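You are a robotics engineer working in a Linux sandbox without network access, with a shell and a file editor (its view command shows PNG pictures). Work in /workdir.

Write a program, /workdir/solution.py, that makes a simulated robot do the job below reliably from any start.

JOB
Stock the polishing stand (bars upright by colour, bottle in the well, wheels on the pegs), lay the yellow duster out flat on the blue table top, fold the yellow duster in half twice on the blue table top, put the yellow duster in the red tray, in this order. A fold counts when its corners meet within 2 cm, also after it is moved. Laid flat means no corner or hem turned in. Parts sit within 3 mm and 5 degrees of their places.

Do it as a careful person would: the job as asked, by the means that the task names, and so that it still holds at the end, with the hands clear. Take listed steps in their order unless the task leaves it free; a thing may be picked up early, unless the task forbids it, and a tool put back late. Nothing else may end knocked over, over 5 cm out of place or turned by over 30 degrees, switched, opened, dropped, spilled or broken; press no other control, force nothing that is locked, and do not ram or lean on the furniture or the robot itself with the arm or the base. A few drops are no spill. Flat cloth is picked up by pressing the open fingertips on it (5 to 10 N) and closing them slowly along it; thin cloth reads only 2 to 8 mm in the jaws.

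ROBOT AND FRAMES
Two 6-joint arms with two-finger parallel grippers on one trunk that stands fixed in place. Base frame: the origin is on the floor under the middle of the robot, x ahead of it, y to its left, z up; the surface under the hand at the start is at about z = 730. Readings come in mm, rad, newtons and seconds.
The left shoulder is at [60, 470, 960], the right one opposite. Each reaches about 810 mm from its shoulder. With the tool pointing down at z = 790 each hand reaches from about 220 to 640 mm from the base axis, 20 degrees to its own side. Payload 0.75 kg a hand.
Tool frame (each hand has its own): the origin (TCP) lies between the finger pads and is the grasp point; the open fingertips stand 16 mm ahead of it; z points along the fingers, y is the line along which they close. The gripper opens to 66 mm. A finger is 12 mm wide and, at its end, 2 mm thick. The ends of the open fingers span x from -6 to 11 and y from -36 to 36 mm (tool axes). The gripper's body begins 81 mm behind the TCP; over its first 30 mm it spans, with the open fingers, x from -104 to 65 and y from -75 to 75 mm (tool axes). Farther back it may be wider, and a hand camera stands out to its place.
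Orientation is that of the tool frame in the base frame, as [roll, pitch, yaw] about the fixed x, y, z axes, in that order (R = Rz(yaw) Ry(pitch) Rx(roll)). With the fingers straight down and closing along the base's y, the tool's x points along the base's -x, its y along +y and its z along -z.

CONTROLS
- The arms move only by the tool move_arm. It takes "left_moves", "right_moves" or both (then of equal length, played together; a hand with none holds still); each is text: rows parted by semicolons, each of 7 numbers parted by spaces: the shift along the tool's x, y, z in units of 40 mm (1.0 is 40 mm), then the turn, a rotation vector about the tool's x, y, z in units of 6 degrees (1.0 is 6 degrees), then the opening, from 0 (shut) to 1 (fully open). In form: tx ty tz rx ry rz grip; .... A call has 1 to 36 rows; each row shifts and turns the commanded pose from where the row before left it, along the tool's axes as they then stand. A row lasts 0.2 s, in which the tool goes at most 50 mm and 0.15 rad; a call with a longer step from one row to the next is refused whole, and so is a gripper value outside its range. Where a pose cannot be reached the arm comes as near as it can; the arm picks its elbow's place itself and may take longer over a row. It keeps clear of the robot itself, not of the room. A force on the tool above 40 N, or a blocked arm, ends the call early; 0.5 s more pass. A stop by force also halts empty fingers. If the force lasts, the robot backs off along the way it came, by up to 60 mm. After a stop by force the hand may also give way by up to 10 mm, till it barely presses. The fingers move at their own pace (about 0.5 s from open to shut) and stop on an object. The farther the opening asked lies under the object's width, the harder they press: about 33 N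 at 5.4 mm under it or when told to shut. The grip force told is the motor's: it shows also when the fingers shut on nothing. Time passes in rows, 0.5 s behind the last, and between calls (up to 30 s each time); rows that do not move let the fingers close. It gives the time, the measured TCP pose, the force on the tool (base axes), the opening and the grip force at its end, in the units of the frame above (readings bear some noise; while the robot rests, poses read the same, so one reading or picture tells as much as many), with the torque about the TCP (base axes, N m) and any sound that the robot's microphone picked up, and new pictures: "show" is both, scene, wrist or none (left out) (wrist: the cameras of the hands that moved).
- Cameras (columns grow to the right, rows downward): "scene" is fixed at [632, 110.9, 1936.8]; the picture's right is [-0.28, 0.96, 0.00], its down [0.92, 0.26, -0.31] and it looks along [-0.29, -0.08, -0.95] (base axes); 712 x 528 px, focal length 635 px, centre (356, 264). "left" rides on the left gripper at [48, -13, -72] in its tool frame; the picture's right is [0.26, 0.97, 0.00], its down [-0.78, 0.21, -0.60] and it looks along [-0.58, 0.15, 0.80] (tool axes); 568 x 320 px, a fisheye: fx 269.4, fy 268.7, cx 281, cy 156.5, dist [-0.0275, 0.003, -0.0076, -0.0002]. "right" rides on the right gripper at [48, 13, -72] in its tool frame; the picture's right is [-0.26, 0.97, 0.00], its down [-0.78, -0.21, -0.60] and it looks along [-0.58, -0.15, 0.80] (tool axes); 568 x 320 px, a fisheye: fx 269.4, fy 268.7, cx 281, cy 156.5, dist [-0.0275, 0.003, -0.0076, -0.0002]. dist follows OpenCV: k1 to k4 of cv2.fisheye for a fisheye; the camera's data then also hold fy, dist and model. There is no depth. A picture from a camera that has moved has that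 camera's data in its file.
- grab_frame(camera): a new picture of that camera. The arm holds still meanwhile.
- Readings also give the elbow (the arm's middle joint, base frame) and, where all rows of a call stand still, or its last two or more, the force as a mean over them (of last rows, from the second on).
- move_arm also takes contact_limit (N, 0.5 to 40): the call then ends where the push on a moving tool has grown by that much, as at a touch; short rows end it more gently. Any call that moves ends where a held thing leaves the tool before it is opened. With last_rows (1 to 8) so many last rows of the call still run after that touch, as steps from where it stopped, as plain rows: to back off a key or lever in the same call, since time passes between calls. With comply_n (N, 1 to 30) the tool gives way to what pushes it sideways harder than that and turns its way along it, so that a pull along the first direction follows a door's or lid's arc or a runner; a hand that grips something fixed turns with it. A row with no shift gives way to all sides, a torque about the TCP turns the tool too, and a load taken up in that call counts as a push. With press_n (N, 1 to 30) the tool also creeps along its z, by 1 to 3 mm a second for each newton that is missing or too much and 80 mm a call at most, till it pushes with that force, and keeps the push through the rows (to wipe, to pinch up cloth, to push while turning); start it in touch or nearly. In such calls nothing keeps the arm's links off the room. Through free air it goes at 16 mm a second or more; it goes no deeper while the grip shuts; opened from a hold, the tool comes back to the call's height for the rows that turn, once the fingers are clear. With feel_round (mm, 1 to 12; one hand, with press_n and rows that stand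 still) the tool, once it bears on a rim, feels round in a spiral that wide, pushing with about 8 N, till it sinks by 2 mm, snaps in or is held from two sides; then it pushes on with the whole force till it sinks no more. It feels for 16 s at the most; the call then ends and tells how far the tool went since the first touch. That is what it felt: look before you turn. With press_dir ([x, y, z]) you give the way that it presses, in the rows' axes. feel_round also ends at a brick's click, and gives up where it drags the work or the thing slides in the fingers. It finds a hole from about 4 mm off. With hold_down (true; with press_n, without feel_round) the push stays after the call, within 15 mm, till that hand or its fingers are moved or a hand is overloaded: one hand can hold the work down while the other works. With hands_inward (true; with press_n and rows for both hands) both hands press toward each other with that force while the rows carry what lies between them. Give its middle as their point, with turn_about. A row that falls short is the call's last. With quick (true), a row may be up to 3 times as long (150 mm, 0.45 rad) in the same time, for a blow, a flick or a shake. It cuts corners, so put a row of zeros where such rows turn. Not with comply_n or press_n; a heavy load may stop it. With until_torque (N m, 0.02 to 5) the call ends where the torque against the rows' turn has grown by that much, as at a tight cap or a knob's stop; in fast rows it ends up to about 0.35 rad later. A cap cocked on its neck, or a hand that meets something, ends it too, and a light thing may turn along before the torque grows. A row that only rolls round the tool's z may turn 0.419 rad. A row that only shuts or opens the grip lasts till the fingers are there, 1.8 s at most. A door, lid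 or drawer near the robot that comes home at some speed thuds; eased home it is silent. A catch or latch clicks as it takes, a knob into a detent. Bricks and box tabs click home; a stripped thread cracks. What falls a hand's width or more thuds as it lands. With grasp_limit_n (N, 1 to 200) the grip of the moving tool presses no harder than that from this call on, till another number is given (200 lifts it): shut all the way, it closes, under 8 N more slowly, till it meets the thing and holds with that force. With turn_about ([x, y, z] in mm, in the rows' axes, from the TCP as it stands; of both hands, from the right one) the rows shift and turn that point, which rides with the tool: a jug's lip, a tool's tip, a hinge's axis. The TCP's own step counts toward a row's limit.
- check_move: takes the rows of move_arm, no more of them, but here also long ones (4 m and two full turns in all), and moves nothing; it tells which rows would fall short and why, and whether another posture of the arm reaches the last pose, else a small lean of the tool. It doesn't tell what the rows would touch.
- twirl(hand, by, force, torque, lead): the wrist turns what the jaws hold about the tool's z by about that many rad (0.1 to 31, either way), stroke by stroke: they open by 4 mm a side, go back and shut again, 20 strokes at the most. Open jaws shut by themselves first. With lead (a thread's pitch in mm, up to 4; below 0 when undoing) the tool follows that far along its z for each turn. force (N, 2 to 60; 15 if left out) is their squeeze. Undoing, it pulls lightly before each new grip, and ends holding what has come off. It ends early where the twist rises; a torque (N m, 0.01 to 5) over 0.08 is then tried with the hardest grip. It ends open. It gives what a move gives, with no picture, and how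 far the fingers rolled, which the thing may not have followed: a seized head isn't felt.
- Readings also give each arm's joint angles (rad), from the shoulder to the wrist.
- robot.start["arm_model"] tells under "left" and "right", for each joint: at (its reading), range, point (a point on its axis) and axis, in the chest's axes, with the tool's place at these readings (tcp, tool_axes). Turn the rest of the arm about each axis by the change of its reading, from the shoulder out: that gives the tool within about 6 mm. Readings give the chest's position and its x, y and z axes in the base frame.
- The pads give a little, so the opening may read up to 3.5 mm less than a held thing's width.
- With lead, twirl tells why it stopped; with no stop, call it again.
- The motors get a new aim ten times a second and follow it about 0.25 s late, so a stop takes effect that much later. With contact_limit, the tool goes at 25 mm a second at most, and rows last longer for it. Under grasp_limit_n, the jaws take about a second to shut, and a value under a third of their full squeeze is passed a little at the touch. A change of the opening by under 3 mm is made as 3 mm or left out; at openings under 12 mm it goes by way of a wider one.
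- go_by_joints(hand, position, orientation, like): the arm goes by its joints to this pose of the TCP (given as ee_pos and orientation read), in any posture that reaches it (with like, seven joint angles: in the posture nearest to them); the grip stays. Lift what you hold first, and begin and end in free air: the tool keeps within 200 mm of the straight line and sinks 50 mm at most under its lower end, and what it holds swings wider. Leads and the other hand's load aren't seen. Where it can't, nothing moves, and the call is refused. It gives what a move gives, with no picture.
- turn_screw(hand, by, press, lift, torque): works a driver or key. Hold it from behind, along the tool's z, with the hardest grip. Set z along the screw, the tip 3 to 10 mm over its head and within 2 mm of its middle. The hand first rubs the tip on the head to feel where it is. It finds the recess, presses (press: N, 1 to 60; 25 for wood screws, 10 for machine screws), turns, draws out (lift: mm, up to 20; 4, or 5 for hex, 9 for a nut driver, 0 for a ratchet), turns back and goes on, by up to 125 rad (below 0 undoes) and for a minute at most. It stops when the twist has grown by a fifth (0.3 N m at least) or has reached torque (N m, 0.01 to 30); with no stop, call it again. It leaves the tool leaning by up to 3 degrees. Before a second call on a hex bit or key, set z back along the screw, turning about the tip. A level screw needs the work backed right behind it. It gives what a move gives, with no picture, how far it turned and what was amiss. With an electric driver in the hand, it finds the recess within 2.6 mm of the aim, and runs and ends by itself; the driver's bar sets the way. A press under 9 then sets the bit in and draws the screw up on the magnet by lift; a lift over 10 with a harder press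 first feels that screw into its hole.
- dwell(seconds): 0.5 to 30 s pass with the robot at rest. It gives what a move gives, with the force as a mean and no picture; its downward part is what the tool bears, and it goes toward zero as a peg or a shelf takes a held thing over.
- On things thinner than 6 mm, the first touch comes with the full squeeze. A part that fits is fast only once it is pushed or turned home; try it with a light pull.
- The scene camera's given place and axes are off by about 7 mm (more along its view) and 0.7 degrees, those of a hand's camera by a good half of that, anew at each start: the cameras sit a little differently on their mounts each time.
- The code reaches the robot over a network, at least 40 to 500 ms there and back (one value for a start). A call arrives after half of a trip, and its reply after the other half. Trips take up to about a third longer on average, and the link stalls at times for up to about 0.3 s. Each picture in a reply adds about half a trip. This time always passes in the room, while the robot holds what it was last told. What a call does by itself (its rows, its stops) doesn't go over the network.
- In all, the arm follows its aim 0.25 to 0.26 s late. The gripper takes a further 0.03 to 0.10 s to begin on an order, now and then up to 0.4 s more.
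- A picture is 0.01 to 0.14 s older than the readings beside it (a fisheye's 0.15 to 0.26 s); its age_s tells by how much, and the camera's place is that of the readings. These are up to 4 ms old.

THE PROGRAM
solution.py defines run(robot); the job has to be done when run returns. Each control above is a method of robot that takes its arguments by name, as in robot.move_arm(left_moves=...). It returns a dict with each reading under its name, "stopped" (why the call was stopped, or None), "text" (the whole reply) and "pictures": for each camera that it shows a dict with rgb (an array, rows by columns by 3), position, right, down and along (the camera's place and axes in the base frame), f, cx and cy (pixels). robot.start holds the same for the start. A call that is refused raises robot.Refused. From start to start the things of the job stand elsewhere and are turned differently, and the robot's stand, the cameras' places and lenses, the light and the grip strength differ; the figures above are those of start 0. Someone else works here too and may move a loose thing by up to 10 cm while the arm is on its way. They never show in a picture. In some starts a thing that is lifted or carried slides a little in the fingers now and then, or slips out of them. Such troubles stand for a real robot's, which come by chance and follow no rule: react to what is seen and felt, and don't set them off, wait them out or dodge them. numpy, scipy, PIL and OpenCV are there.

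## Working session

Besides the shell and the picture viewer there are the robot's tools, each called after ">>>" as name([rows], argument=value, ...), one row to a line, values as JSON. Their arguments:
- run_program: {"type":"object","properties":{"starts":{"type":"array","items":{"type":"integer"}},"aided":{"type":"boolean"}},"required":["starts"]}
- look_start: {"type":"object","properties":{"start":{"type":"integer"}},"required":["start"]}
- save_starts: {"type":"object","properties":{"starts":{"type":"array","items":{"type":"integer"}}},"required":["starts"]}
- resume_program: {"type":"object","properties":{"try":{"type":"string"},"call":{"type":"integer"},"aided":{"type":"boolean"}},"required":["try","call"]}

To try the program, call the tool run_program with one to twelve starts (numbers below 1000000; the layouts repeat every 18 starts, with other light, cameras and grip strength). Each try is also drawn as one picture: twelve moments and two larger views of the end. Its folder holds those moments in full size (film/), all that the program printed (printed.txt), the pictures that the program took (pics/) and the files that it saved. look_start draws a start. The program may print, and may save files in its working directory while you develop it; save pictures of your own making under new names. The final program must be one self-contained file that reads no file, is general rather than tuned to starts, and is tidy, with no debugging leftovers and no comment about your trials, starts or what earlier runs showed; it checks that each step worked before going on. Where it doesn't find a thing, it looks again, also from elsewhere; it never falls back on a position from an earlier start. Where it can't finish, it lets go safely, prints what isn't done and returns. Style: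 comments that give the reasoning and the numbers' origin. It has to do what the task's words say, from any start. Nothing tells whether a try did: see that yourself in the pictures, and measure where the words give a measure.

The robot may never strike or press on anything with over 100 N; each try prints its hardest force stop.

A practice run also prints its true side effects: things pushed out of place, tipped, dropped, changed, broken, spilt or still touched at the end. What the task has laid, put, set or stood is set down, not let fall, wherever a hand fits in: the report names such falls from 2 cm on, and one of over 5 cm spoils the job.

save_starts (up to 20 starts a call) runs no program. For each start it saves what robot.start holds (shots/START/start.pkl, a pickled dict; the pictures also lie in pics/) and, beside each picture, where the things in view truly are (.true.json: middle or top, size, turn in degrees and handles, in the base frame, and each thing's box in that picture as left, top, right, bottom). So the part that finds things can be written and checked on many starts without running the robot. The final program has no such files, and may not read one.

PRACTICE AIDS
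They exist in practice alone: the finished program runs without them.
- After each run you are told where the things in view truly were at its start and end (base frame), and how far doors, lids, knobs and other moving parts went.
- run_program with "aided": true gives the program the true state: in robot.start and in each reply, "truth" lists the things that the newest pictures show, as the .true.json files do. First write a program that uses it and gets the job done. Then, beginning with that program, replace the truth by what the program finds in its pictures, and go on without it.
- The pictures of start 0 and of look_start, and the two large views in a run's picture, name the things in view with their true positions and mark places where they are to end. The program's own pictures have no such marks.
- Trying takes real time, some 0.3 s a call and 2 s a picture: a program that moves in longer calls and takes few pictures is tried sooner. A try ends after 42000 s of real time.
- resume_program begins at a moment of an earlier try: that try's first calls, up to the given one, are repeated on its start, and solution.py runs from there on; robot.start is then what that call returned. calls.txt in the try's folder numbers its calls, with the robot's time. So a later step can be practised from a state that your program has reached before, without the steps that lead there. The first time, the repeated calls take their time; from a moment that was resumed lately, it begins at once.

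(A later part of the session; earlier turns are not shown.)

View /workdir/v/a.png

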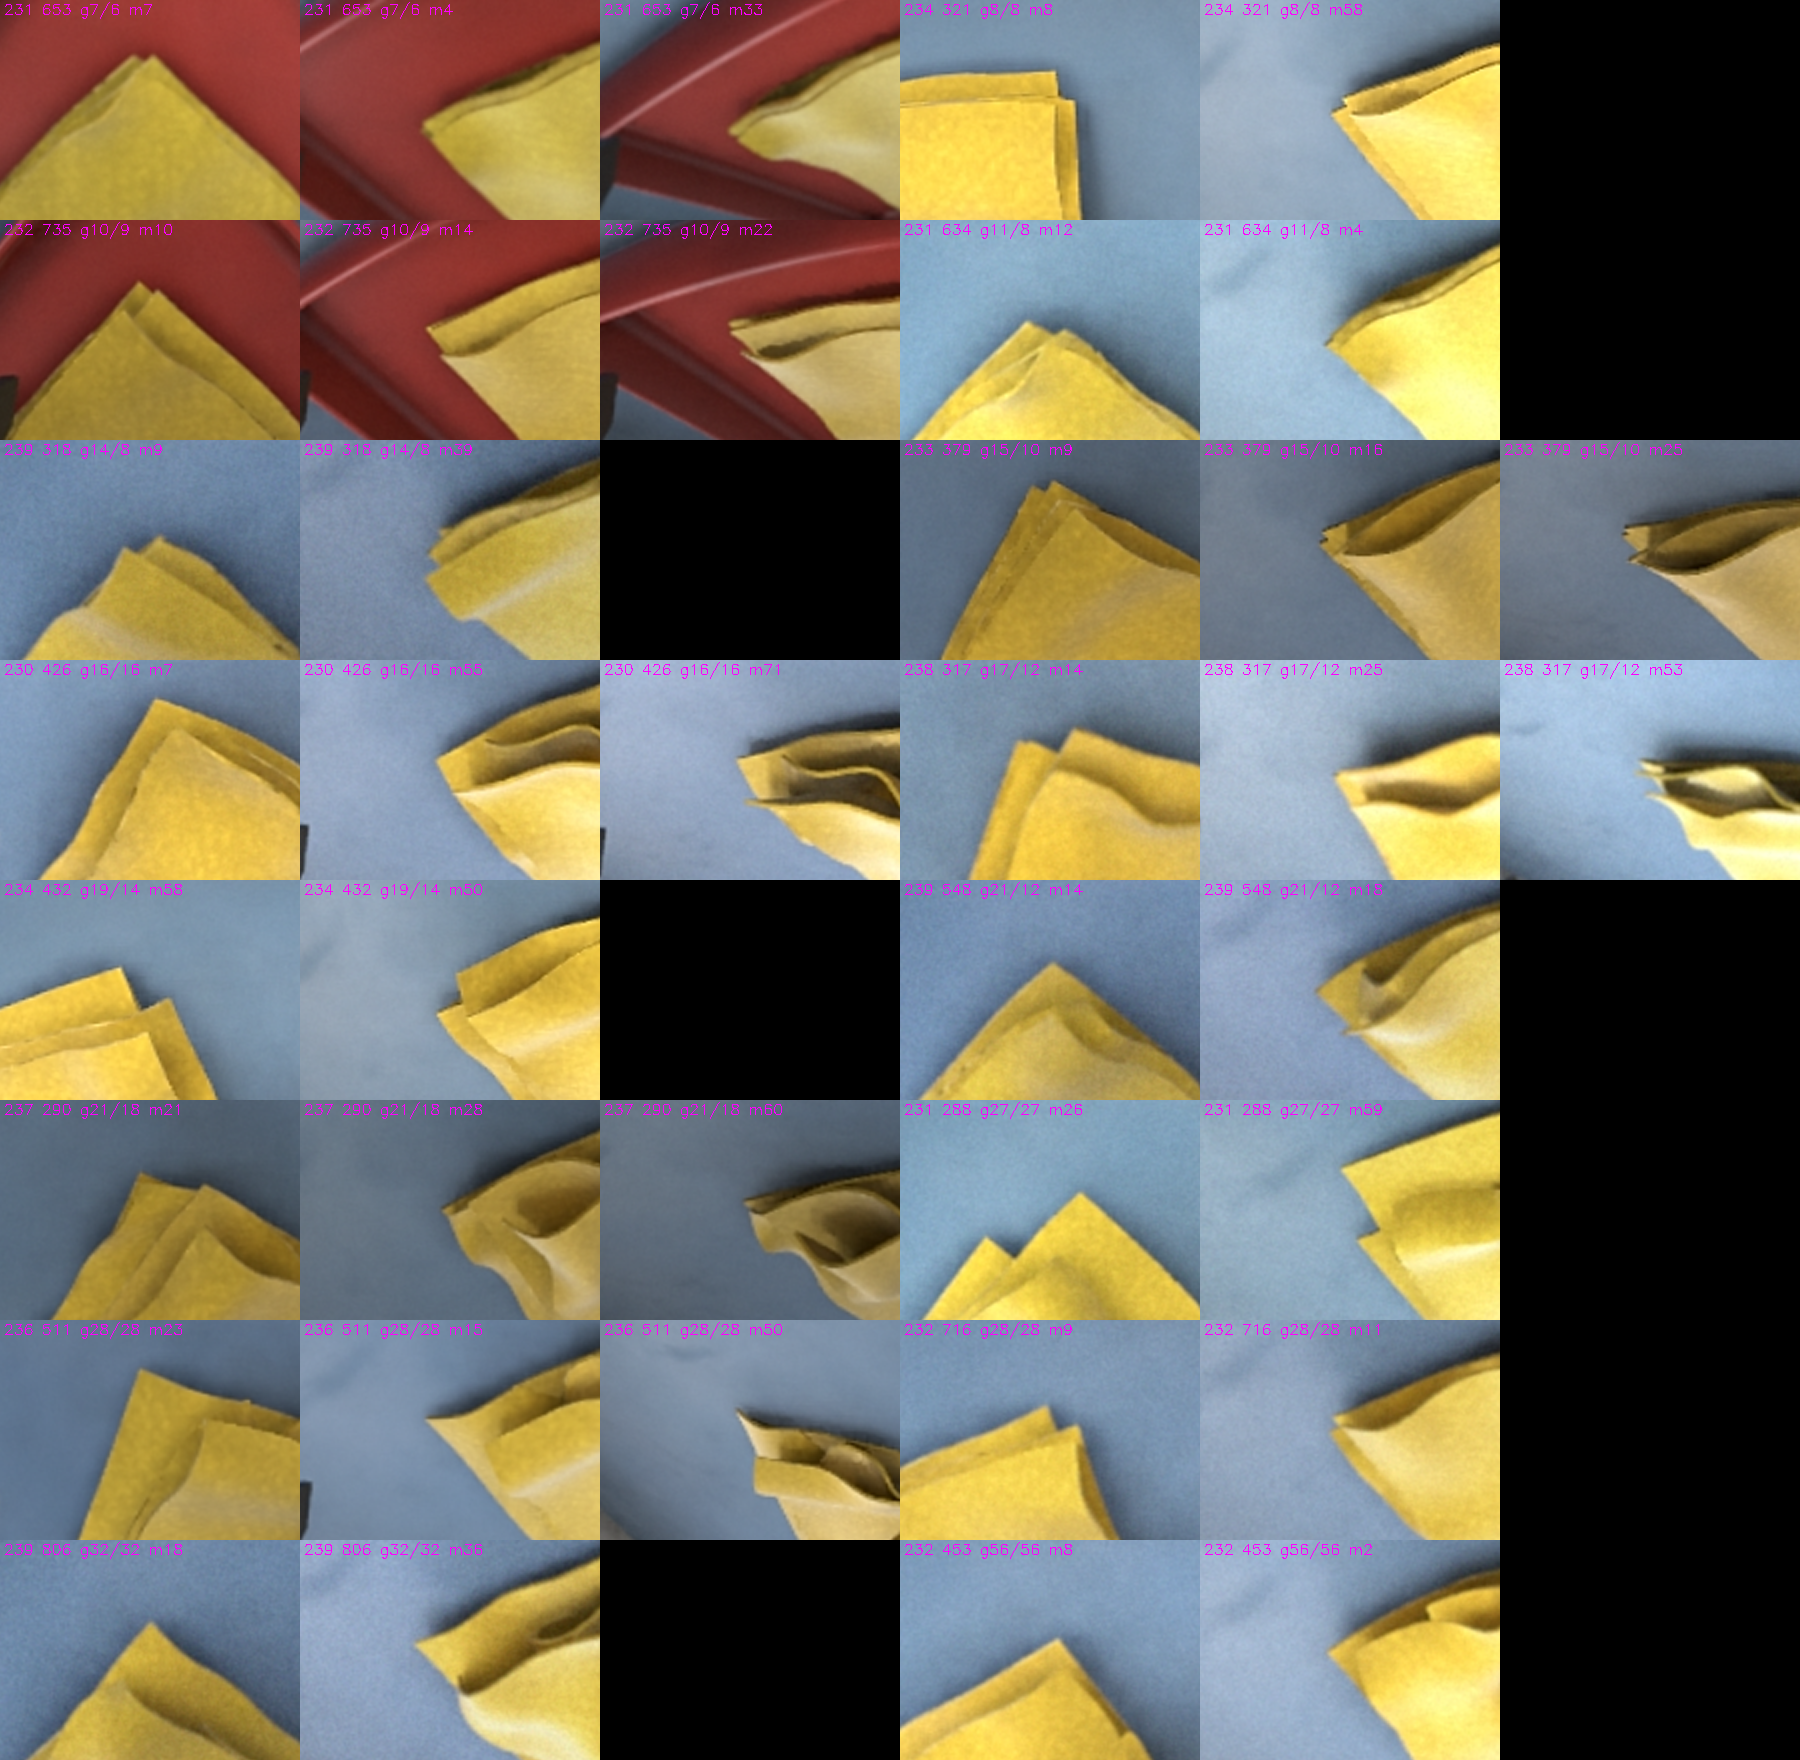

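```bash
cd /workdir; ls dev | tr '\n' ' ' | cut -c1-1500
```

```text
80_fold_f2t.py __pycache__ ba0.py cam0.py chain.py crop.py debug.py dry.py emod.py exp.py exp_old.py fing.py fk.sh fl.sh folds.py folds_159.py folds_old.py folds_old2.py folds_old3.py folds_old4.py fq.sh hang.pkl hm.py hs.sh kin0.py last.sh lg.py lib.py loss.py main_c1.py main_c2.py main_cal.py main_d1.py main_d2.py main_d3.py main_d4.py main_e1.py main_e2.py main_e3.py main_e4.py main_f.py main_f1.py main_fr.py main_g.py main_g1.py main_g2.py main_g3.py main_g4.py main_h.py main_h1.py main_h2.py main_h3.py main_k1.py main_k2.py main_k3.py main_k4.py main_k5.py main_p1.py main_p2.py main_p3.py main_s1.py main_t.py main_w1.py o.sh o1.txt o2.txt off.py old_80_fold_142.py old_80_fold_152.py pin.py queue.txt raw.py rect.py rect2.py replay.py resume.txt see.sh seq.py sfit.pkl sfit.py sq.py states.pkl surv163.pkl sv.py t1.py t10.py t100.py t101.py t102.py t103.py t104.py t105.py t106.py t107.py t108.py t109.py t11.py t110.py t111.py t112.py t113.py t114.py t12.py t120.py t121.py t122.py t123.py t124.py t125.py t126.py t127.py t128.py t129.py t13.py t130.py t131.py t132.py t133.py t134.py t135.py t136.py t137.py t138.py t139.py t14.py t140.py t141.py t142.py t143.py t144.py t145.py t146.py t147.py t148.py t149.py t15.py t150.py t151.py t16.py t17.py t18.py t19.py t2.py t20.py t21.py t22.py t23.py t24.py t25.py t26.py t27.py t28.py t29.py t3.py t30.py t31.py t32.py t33.py t34.py t35.py t36.py t4.py t40.py t41.py t42.py t43.py t44.py t45.py t46.py t47.py t48.py t5.py t50.py t51.py t52
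```

```bash
cd /workdir/dev && cat > t152.py <<'EOF'
from off import *
import re,os
ims=[];labels=[]
for d in sorted(glob.glob('/workdir/runs/172_*')):
    L=open(d+'/out.txt').read().split('\n')
    for i,l in enumerate(L):
        if '= fold_first' in l and l.endswith('True'):
            P=[x for x in L[i:i+8] if 'PACKET' in x]; S=[x for x in L[i:i+8] if 'SIDEVIEW' in x and '1.6]' in x]
            j=next((k for k in range(i+1,len(L)) if '= fold_' in L[k] or 'UNFOLD' in L[k]),None)
            if not P or j is None or 'second' not in L[j]: continue
            n=int(P[0][1:].split()[0]); v=load(d+'/v%03d.pkl'%n)
            w=[re.search(r'(grip|LAYER) (\S+)',x).group(2) for x in L[i:j] if re.search('grip |ONE LAYER',x)]
            ov=[x.split('overhang ')[1][:4] for x in L[i:j] if 'overhang' in x]
            ims.append(img(v,1)[:,60:500]); labels.append('%s %d ov%s w%s %s'%(d[-3:],n,ov[0],w[0] if w else '-',re.search(r'GAP (\[.*?\])',L[j]).group(1)))
show(ims,4,1,labels)
EOF
python3 t152.py
```

```text
Traceback (most recent call last):
  File "/workdir/dev/t152.py", line 15, in <module>
    show(ims,4,1,labels)
    ~~~~^^^^^^^^^^^^^^^^
  File "/workdir/dev/off.py", line 17, in show
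    def show(ims,cols=2,s=1,labels=None,out='/workdir/v/a.png'): mont(ims,cols,s,out,labels)
                                                                 ~~~~^^^^^^^^^^^^^^^^^^^^^^^
  File "/workdir/mont.py", line 4, in mont
    h=max(i.shape[0] for i in ims);w=max(i.shape[1] for i in ims)
ValueError: max() iterable argument is empty
```

View /workdir/v/a.png

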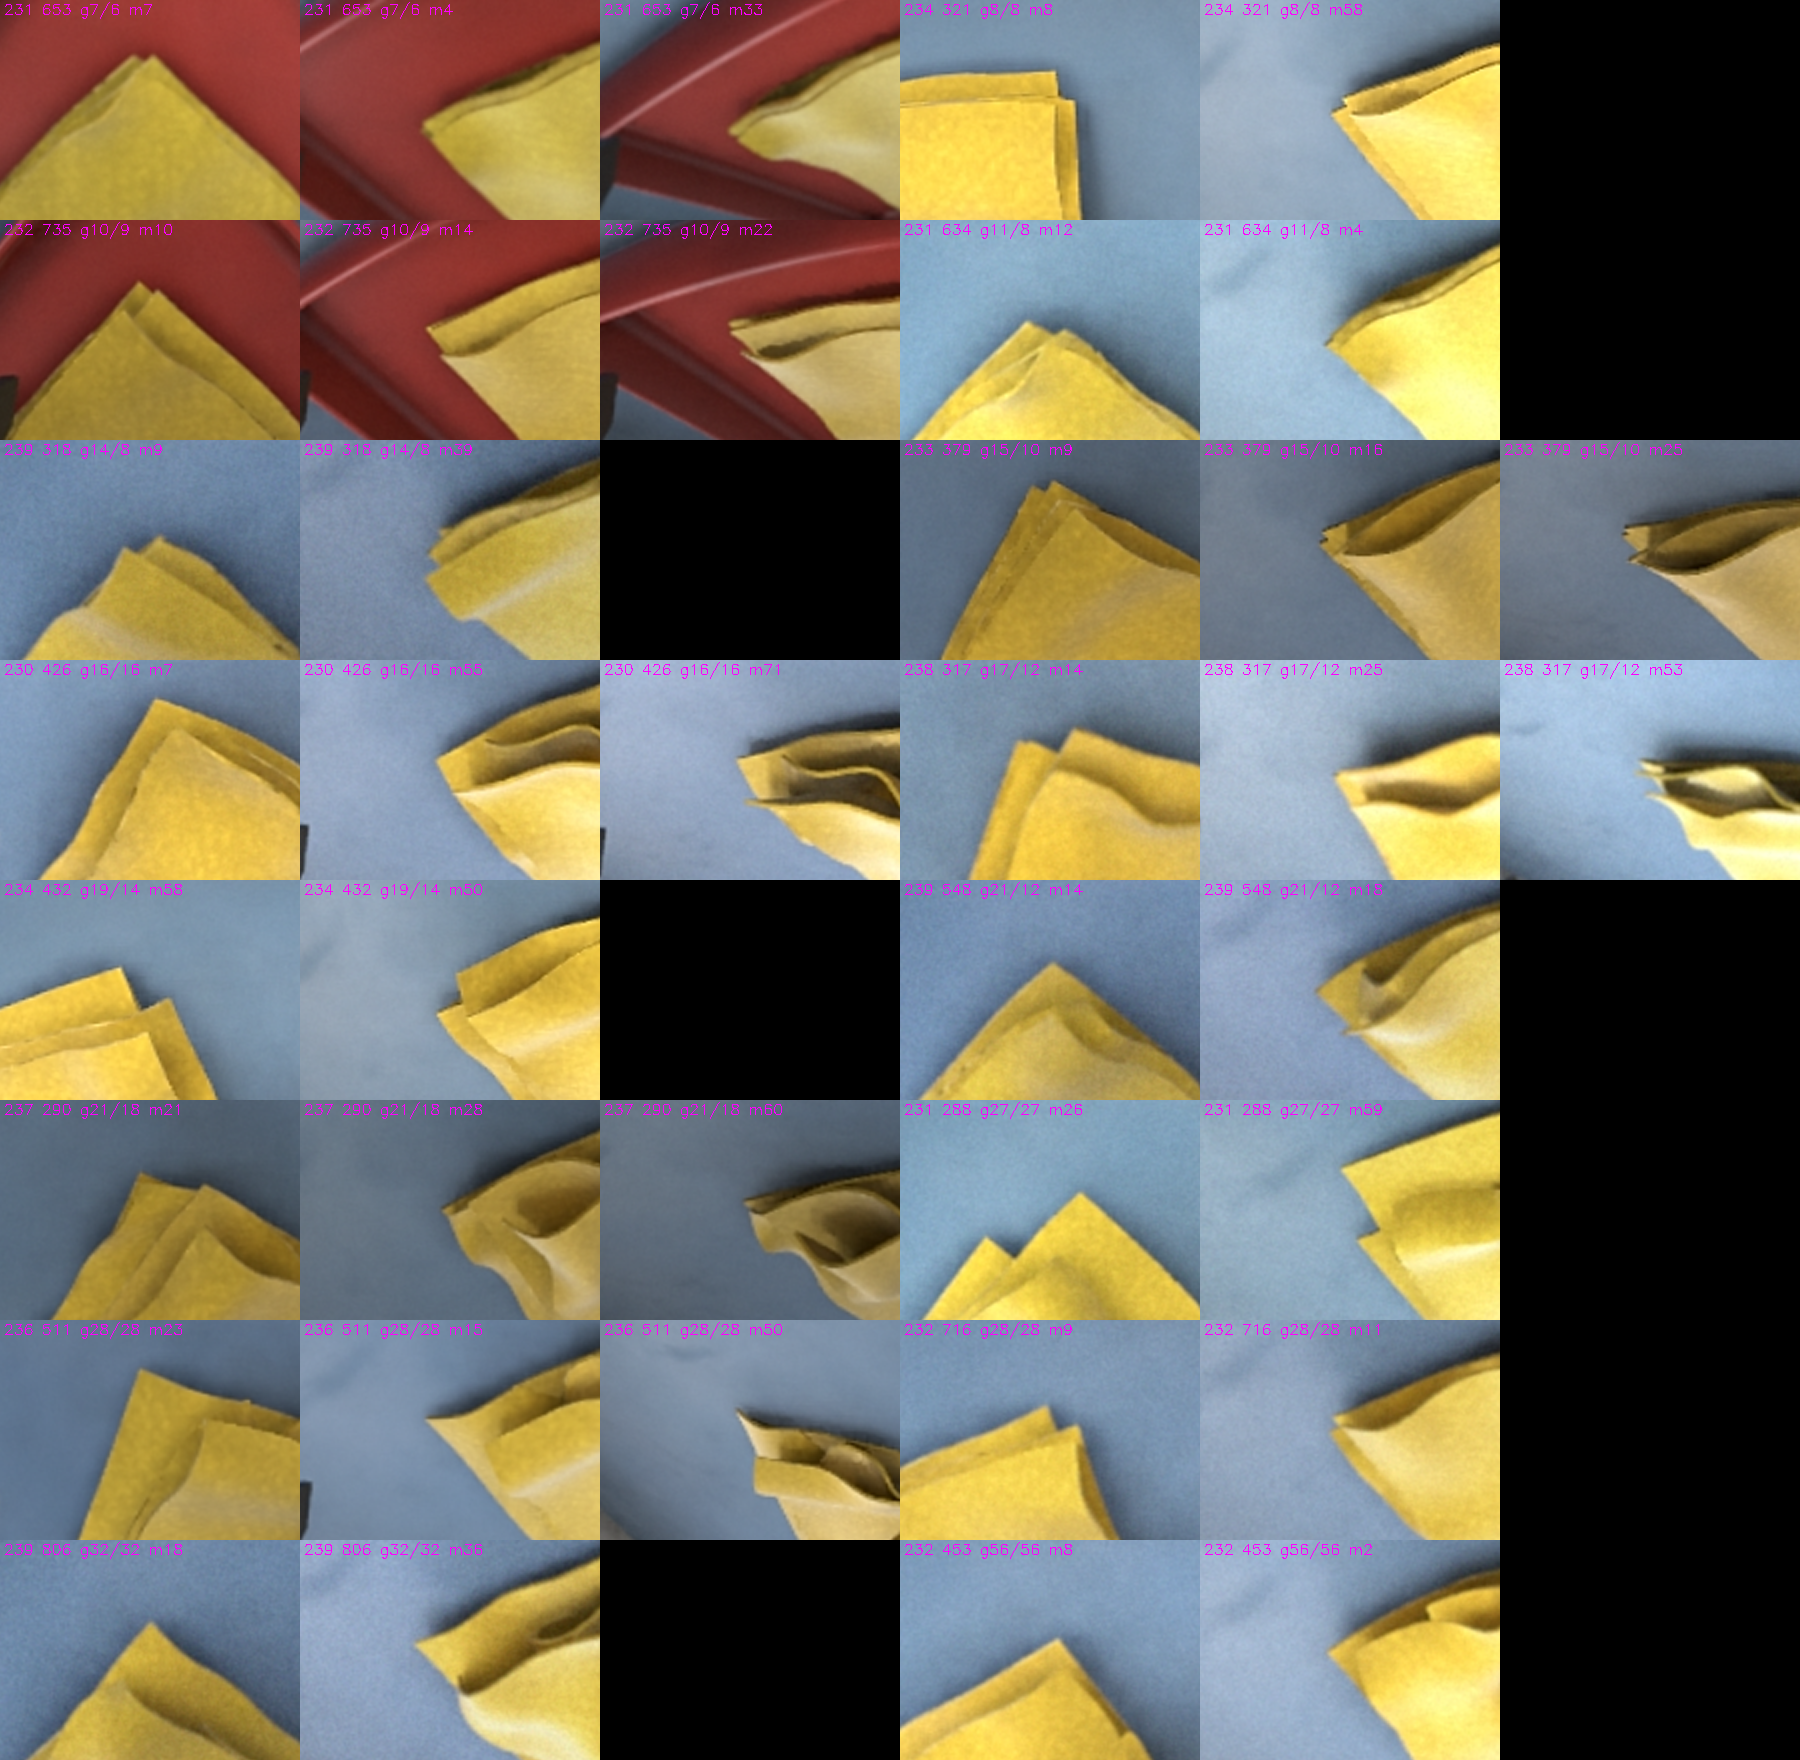

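```bash
cd /workdir/dev && cat > t153.py <<'EOF'
from off import *
import re
f=lambda a:','.join('%3d'%round(x) for x in a)
def V(d,l):
    v=pickle.load(open(d+'/v%03d.pkl'%int(l[1:].split()[0]),'rb')); p,R,w=v['hands']['left']
    return np.array([t for t in v['truth'] if t['name']=='yellow duster'][0]['own_corners']),Pose(p,R)(PINCH)
for d in sorted(sum((glob.glob("/workdir/runs/%s_*"%x) for x in sys.argv[1].split(",")),[])):
    L=open(d+'/out.txt').read().split('\n')
    for i,l in enumerate(L):
        if '] overhang' not in l: continue
        j=next((k for k in range(i+1,len(L)) if '= fold_second' in L[k]),None); k=max(k for k in range(i) if '] = ' in L[k])
        if j is None or any('side -1' in x for x in L[max(0,k-25):k]): continue
        a,_=V(d,L[k]); e,_=V(d,L[j]); o=np.argsort(a[:,1])
        fl=[x for x in L[:i] if x.endswith('] FLAT')]
        if fl:
            b,_=V(d,fl[-1]); loc=b[:,:2]-b[:,:2].mean(0); o=[np.argmax(loc@s) for s in ((-1,-1),(1,-1),(1,1),(-1,1))]
        D=[x for x in L[i:j] if '] drift' in x]; g=[x.split('] ')[1] for x in L[i:j] if re.search('grip |ONE LAYER',x)]
        t='%s %3s ov%s sk%4.0f %-22s S %s'%(d[-3:],L[k][1:4],l.split()[4][:2],float(l.split()[6]),re.sub(r'grip |depth |last |(?<=\.\d)\d','',g[0]) if g else '-',f(a[o[2]]-a[o[3]]))
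        if len(D)==2:
            b,h=V(d,D[0]); t+=' G %s'%f(b[o[2]]-b[o[3]]); b,h=V(d,D[1]); t+=' A3 %s A4 %s'%(f(b[o[2]]-h),f(b[o[3]]-h)); t+=' E3 %s E4 %s'%(f(e[o[2]]-e[o[0]]),f(e[o[3]]-e[o[0]]))
        print(re.sub(' {4,}','  ',t))
EOF
python3 t153.py 167,169,170,172
```

```text
180 323 ov25 sk   5 2.2 19.9 2  S   0, -6, 15 G  -1,  1, 16 A3  67,  7,  6 A4  64, 20,  4 E3  -8, -7,  1 E4  -7, -3,  7
181 351 ov17 sk   8 -  S  -4,-20, 14
184 433 ov19 sk  -1 ONE LAYER 1.6  S   1,-13, 13
184 441 ov14 sk  -1 ONE LAYER 1.9  S   1, -6,  2
184 449 ov9. sk  -2 -  S   1, -2,  3
184 456 ov11 sk  -7 -  S   1, -3,  3
186 366 ov25 sk  -2 2.4 16.8 18  S   1, -2,  6 G   2, -3,  3 A3  52,-31,  7 A4  56,  3, 15 E3   3, -6,  3 E4   2, -4,  6
187 374 ov23 sk   1 2.2 17.2 4  S -13,-10,  3 G -12,-12,  3 A3  43, 14,  0 A4  54, 32, 13 E3 -12,-12, 12 E4   0,-15, 21
188 372 ov23 sk   2 2.5 17.9 26  S  67, 60, 23 G  67, 59, 32 A3  55,-38,  9 A4   7,  2,-49 E3   3, -7,  9 E4 -61, 64,  4
190 301 ov29 sk   2 2.3 26.7 10  S -11,  6,-12 G -10,  9, -4 A3  55, 19, 22 A4  59, 15, 19 E3  -4,-20,  5 E4   2, -4,  0
193 284 ov25 sk   0 2.3 18.8 18  S   8,  0,  5 G   8,  0,  4 A3  74,-12, 13 A4  66, -8, 10 E3   0,-10,  4 E4  -7, -5,  6
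201 428 ov28 sk   1 2.2 27.2 40  S   4,  1,  1 G   4,  2, -2 A3  62, 15, 16 A4  59, 14, 21 E3  -2, -2, 13 E4  -6,  3, 14
204 273 ov26 sk   1 2.6 19.7 18  S   9, -6,  4 G   9, -6,  4 A3  54,-12, 11 A4  47, 17, 18 E3   5, -4,  4 E4  -1, -2,  8
205 400 ov23 sk  -1 2.4 17.1 4  S   2, -4,  3 G   3, -5,  0 A3  54,-31, -5 A4  49,-26, -2 E3  -5,-16, 14 E4   4,-10,  8
205 663 ov18 sk  -5 2.4 12.9 4  S  -2,-19, -1 G  -3,-17, -4 A3  65,  0, -6 A4  60, 31, 11 E3   1,-15,  0 E4   1,-15,  7
206 314 ov24 sk   3 2.4 19.8 26  S  16, 10, 14 G  11,  7,  5 A3  65,-28, 17 A4  57, -2,  8 E3  -1,-20,  0 E4  -7, -7,  5
206 450 ov21 sk   7 2.4 14.9 24  S   5,-15,  7 G   7,-14, -6 A3  66,  5,  5 A4  61,  9, 22 E3  -8,-15,  5 E4 -14,-22,  4
206 708 ov26 sk   6 2.4 19.5 26  S  32,  2,  4 G  30,  1, 11 A3  71, -4, 10 A4  42, 19, 13 E3  -7,-16, 11 E4 -21,-10, 24
207 597 ov21 sk  -5 ONE LAYER 2.0  S  -3,-12, -8
207 605 ov18 sk  -5 -  S  -7,  2,-10
207 612 ov18 sk -18 ONE LAYER 1.8  S  -6,  3,-10
207 620 ov15 sk  -6 ONE LAYER 2.0  S  -4,  1,-12
210 435 ov22 sk  -0 2.9 16.5 -6  S   2,-17, 22 G   2,-16,  8 A3  61,-38,-11 A4  59, 32, 14 E3   1,-11, 11 E4  -2,-13, 17
228 303 ov26 sk  -3 2.3 18.1 -8  S   6,  3,  3 G   6,  1,  4 A3  66,-32,  5 A4  67,  4,  9 E3  13, -2, 10 E4   5,  7, 20
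229 232 ov26 sk   1 ONE LAYER 1.8  S   0, -3, 14
230 402 ov23 sk   6 2.1 16.1 24  S  -1, -4, 20 G   0,-15,  8 A3  54,-22, -3 A4  63,  0, 10 E3 -14, -6,  3 E4  -3, -3, 14
231 265 ov25 sk   2 2.3 17.9 -8  S   9,  5,  5 G   8,  2,  9 A3  62,-25,  9 A4  55, -8,  4 E3  -2,-27,  0 E4  -9,-11,  3
231 611 ov23 sk  -0 2.3 15.7 -8  S   2, -2,  0 G  -1, -2,  1 A3  55,-21,  3 A4  57,-15,  7 E3   0, -7,  9 E4   1, -2, 10
232 430 ov19 sk   1 2.2 11.7 2  S  -3,-16,  1 G  -2,-16, -4 A3  28,-35,-26 A4  57,-13,  0 E3 -53, 10,  1 E4  -5, -1,  4
232 575 ov24 sk   5 ONE LAYER 1.7  S  -3,-15, 16
232 693 ov26 sk   4 2.5 19.0 6  S   2, -7,  5 G   2, -6,  0 A3  57, -4,  8 A4  55, -1, 15 E3  16,-23,  4 E4  13,-22,  8
233 355 ov23 sk   2 2.3 16.8 36  S  10, -9, -1 G   8, -8, -4 A3  66, 10,  3 A4  56,  7, 17 E3  -6, -2, 10 E4 -10, -2, 11
234 298 ov25 sk   2 2.5 17.6 -2  S   2, -1,  3 G   2, -3,  1 A3  65, -6,  2 A4  62, -4,  8 E3  -2, -4,  3 E4  -2,  0,  6
234 409 ov27 sk   3 2.2 19.1 0  S   2, -1, 19 G   6,-12, 13 A3  62, -4, -3 A4  56, 17,  5 E3  -8, -8, -1 E4 -10, -5, 14
235 327 ov22 sk   1 2.2 15.0 -8  S  11,  1,  9 G  11, -1,  4 A3  63, -3,  6 A4  55, -6,  3 E3  -1,-29, 19 E4 -14,-21, 22
236 355 ov19 sk   1 -  S   2, -7,  2
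236 374 ov17 sk  -3 -  S   2, -1, -6
236 381 ov17 sk  -3 -  S   2, -1, -6
236 388 ov17 sk  -3 -  S   2, -1, -6
236 486 ov22 sk   3 2.3 16.3 18  S   2,-12, 12 G   1,-17, -9 A3  48,-25,-31 A4  55,-11,-15 E3 -23, -5,  3 E4 -10,  1, 14
237 266 ov26 sk   8 2.5 21.6 40  S  13,  2, 10 G  14, -8,  9 A3  72, -6,  9 A4  57,  0, 12 E3 -13, -7, 11 E4 -18,  1, 12
238 294 ov23 sk   7 2.4 15.8 12  S   9,  0,  2 G  11, -3,  5 A3  67, -5,  3 A4  58, -2,  1 E3  -9, -9, 12 E4  -8,  2, 13
238 440 ov23 sk   1 2.3 16.2 12  S  10, -3, -4 G  10, -1, -5 A3  64, -6, -1 A4  53,  0, 10 E3  -1, -4,  5 E4  -6,  0,  6
238 693 ov18 sk   1 -  S   3, -7, -5
239 295 ov25 sk   0 2.5 19.3 -6  S  -3,  1,  1 G  -3,  1,  2 A3  61,-13,  3 A4  68,  3,  6 E3   2, -7, 11 E4   7,  0, 13
239 525 ov23 sk   4 2.2 15.5 -8  S   0,-19, 19 G   3,-23, 14 A3  62,-27, -7 A4  62,-11,  9 E3 -10, -4,  3 E4  -3, -1, 21
239 783 ov24 sk   1 2.5 18.7 -6  S  -1, -3, -1 G  -1, -3, -2 A3  51,-29, -8 A4  63,  8,  6 E3 -26,  9, -1 E4  -3,  7,  3
```

```bash
cd /workdir; ls -lt sim | head -20
```

```text
total 944
-rw-r--r-- 1 agent agent    412 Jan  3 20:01 a.txt
-rw-r--r-- 1 agent agent    413 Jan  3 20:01 b.txt
drwxr-xr-x 2 agent agent   4096 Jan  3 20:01 st
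-rw-r--r-- 1 agent agent   4671 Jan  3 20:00 u1.py
-rw-r--r-- 1 agent agent   1652 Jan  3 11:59 r7.py
-rw-r--r-- 1 agent agent    558 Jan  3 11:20 r6.py
-rw-r--r-- 1 agent agent   2660 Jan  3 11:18 r5.py
-rw-r--r-- 1 agent agent   9757 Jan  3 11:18 cl.py
-rw-r--r-- 1 agent agent   1527 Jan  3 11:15 r4.py
-rw-r--r-- 1 agent agent   1783 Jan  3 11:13 r1.py
-rw-r--r-- 1 agent agent    902 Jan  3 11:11 r3.py
-rw-r--r-- 1 agent agent   1643 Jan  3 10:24 r2.py
-rw-r--r-- 1 agent agent   1838 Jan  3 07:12 q2.py
-rw-r--r-- 1 agent agent   2105 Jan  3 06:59 q1.py
-rw-r--r-- 1 agent agent   1401 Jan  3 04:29 j13.py
-rw-r--r-- 1 agent agent   1417 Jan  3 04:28 j12.py
-rw-r--r-- 1 agent agent    477 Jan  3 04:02 e5.py
-rw-r--r-- 1 agent agent 322309 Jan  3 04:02 j11.log
-rw-r--r-- 1 agent agent      0 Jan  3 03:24 err1.txt
```

```bash
cd /workdir && awk '/^\[(583|5[3-8][0-9]) /' runs/172_start237/out.txt | grep -v "CHECKP\|LAYERS" | cut -c1-200 | sed -n '6,36p'; echo; awk '/^\[(44[0-9]|45[0-7]) /' runs/172_start238/out.txt | grep -v "CHECKP\|LAYERS\|drift" | cut -c1-170
```

```text
[539 1459s 2372w] SPREAD? CLOTH [[562, 80, 5], [280, 102, 14], [280, 373, 2], [553, 370, 13]] top 15.00 open 0.96
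[539 1459s 2372w] RECT [292.1 292.2] [8.5 6.6 1.8 7.4] 290.36 [(0.3, 0.8), (4.0, 0.3), (1.4, 0.5), (2.8, 0.5)] [(293, False), (294, True), (282, False), (278, True), (276, True), (287, False), (286, T
[539 1459s 2373w] DOING LWRWFRLISLIS
[543 1469s 2379w] pressed left [308.1 123.4 730.8] [-0.7 -1.   0.7] [0.1 0.  7.7] heading 42.55 lean 0.00
[551 1485s 2395w] pressed left [526.1 339.5 733.7] [ 1.4 -0.1  3.7] [-5.6  1.5  7.1] heading 47.33 lean 0.00
[557 1496s 2405w] SPREAD? CLOTH [[565, 80, 4], [280, 97, 14], [276, 377, 1], [559, 373, 13]] top 14.00 open 0.99
[557 1496s 2405w] RECT [295.1 295.2] [7.1 8.5 1.5 7.2] 294.35 [(0.3, 0.9), (1.3, 0.5), (1.4, 0.6), (1.9, 0.4)] [(297, False), (297, True), (289, False), (292, False), (291, True), (287, False), (287, 
[557 1496s 2405w] FLAT
[557 1496s 2406w] SLIDE 0.40 [425.1 230.2] [409.2 224.3] 0.00
[561 1506s 2413w] pressed left [430.  227.8 732.6] [ 4.7 -2.3  2.7] [-6.4  3.6 10.4] heading -34.41 lean 0.00
[563 1510s 2421w] LOST () ['attempt', 'see_to_duster', 'fold_and_stow', '_ordered', 'fold_first']
[564 1514s 2423w] AIM left [  5.2 -12.8   9.6]
[565 1514s 2424w] = _ordered [[146, -149, 7], [-137, -133, 14], [-138, 147, 5], [136, 139, 13]] top 14 GAP [] [290. 293.] short 9 fill 0.990 0 False
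[569 1525s 2430w] pressed left [409.2 364.9 733.1] [ 1.1 -0.1  3.1] [-5.1  1.8  8.6] heading -88.90 lean 0.00
[573 1536s 2445w] pressed right [412.6  95.8 737.7] [0.6 3.8 7.5] [-5.9 -7.1  8.4] heading 91.10 lean 36.00
[574 1545s 2468w] pinched both 2.20 1.30
[575 1547s 2473w] STOP stopped in row 4 (right hand): the held thing left the tool; the comma
[575 1547s 2473w] LOST () ['see_to_duster', 'fold_and_stow', '_ordered', 'fold_first', 'bear']
[578 1557s 2489w] AIM right [-24.   18.5  -2.6]
[581 1565s 2494w] AIM left [ 1.8 15.3  3.7]
[582 1565s 2495w] = _ordered [[137, -150, 4], [-125, -134, 15], [-127, 149, 3], [119, 143, 13]] top 28 GAP [] [269. 294.] short 8 fill 0.985 -1 False
[583 1565s 2496w] UNFOLDED 
[584 1565s 2497w] SPREAD? CLOTH [[544, 82, 4], [283, 104, 15], [287, 387, 3], [533, 375, 13]] top 28.00 open 0.90
[584 1565s 2497w] RECT [269.7 294.5] [8.  8.9 2.1 6.3] 279.66 [(0.3, 0.9), (1.2, 0.6), (1.7, 0.5), (2.7, 0.3)] [(297, False), (298, True), (262, False), (250, False), (292, False), (292, True), (252, 
[584 1565s 2498w] DOING L
[584 1565s 2498w] HEM [285.1 388.5] [283.1  96.2] 0.32 2.69
[588 1578s 2506w] pressed right [297.3 114.  736.2] [1.2 2.3 6.2] [ -4.4 -10.7   9.1] heading 89.62 lean 18.00
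[589 1586s 2519w] pinched right [1.1 5.  6.1] [-1.3 -2.8  8.8] 3.10

[440 1173s 1846w] = _ordered [[61, 143, 34], [64, -141, 1], [70, -145, 8], [71, 140, 30]] top 39 GAP [(10, 7), (11, 10)] [148. 290.] short 7 fill 1.001 0 True
[442 1180s 1851w] PACKET [442] [476.4, 344.3] [0.703, 0.711] [27.0] [0.36, 0]
[442 1180s 1851w] GAP SEEN 15.51
[444 1186s 1854w] SIDEVIEW [444] [476.4, 344.3] [0.703, 0.711] [27.0] [0.2, 1.6]
[444 1186s 1854w] LOST () ['corners_meet', '<genexpr>', '_gap2', 'close_gap', 'close_look']
[445 1191s 1856w] VERDICT True
[445 1191s 1856w] overhang 23.26 skew 1.17
[449 1201s 1866w] grip 2.30 depth 16.22 last 12
[452 1210s 1886w] laid 2.20 [-0.9  3.8 -3.4]
[456 1219s 1896w] = fold_second [[60, -70, 7], [66, -70, 1], [70, -73, 4], [65, -74, 6]] top 14 GAP [11 10] [147. 149.] short 6 fill 0.998 -1 True
[456 1219s 1897w] LOST () ['corners_meet', '<genexpr>', '_gap2', 'close_gap', 'close_look']
[456 1219s 1897w] VERDICT True
[457 1219s 1898w] SLIDE -89.42 [404.1 128.5] [391.  49.] 0.00
```

```bash
cd /workdir/dev && cat > t154.py <<'EOF'
from t143 import *
R={}
for name,v,c,out,h,a in cases('169,170,172'):
    g=norm(a[:,None]-a).max(); g2=norm((a[:,None]-a)[...,:2]).max(); m=cloth_in(v,h).corner_gap(c,out)
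    R.setdefault('packet' if len(a)==4 else 'left' if h>20 else 'right',[]).append((m,'%s:m%.0f g%.0f/%.0f'%(name.replace(' ','.'),m,g,g2)))
for k,r in R.items(): print(k,'  '.join(x[1] for x in sorted(r)))
EOF
python3 t154.py
```

```text
packet 205.676:m2 g17/15  205.413:m2 g22/19  209.374:m6 g23/22  204.286:m6 g12/9  231.653:m8 g8/6  230.426:m8 g16/16  232.453:m9 g56/56  234.321:m9 g9/9  233.379:m10 g15/10  239.318:m10 g15/9  232.716:m10 g28/28  201.441:m10 g16/9  232.735:m10 g11/9  210.448:m11 g21/13  231.634:m13 g11/8  239.548:m14 g21/12  238.317:m15 g17/13  216.477:m16 g22/19  203.321:m16 g19/19  216.489:m18 g19/17  239.806:m19 g33/33  228.324:m19 g22/13  228.338:m19 g25/20  208.585:m21 g47/25  213.299:m21 g26/26  237.290:m21 g22/18  207.319:m22 g32/32  236.511:m23 g28/28  206.327:m23 g20/20  206.463:m26 g26/26  231.288:m26 g27/27  217.674:m26 g27/20  213.583:m26 g24/22  206.721:m39 g35/27  205.532:m52 g53/52  218.745:m55 g38/33  202.534:m58 g88/87  234.432:m58 g20/15
left 214.571:m0 g15/10  214.780:m1 g6/6  223.585:m1 g26/18  214.459:m1 g7/3  237.268:m1 g17/13  214.675:m2 g7/3  228.305:m3 g7/7  213.558:m3 g8/7  217.651:m4 g16/12  238.296:m4 g9/9  234.300:m4 g4/2  217.365:m5 g24/3  218.713:m6 g9/6  231.267:m6 g11/10  212.353:m6 g4/4  232.577:m7 g22/15  239.297:m8 g3/3  226.365:m8 g8/3  234.411:m8 g19/2  230.404:m9 g20/4  236.357:m9 g8/7  232.695:m10 g9/7  236.488:m11 g17/12  235.329:m12 g14/11  215.438:m12 g17/14  231.613:m12 g3/3  216.461:m13 g12/12  238.695:m13 g9/8  213.281:m14 g13/12  220.351:m14 g9/9  232.432:m15 g16/16  233.357:m15 g13/13  238.442:m16 g11/10  239.785:m16 g3/3  239.527:m18 g27/19  241.462:m21 g12/9  229.234:m24 g14/3  218.455:m28 g31/17  223.368:m33 g34/24  231.505:m35 g29/17  237.1003:m35 g30/28  220.518:m50 g38/32
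right 236.492:m1 g6/6  232.437:m1 g6/5  235.334:m1 g9/9  238.300:m2 g5/5  234.416:m2 g4/4  237.272:m2 g6/2  239.790:m2 g10/10  216.463:m2 g6/6  232.700:m2 g26/26  230.408:m3 g9/8  229.238:m3 g4/4  234.305:m3 g6/6  231.618:m3 g11/10  239.302:m4 g6/5  236.361:m4 g27/27  217.367:m5 g15/14  218.715:m5 g15/13  228.308:m8 g14/7  238.699:m8 g5/4  239.532:m8 g18/9  217.653:m10 g10/10  233.361:m10 g13/12  232.582:m11 g14/14  231.272:m12 g14/4  213.560:m14 g12/11  213.283:m15 g15/15
```

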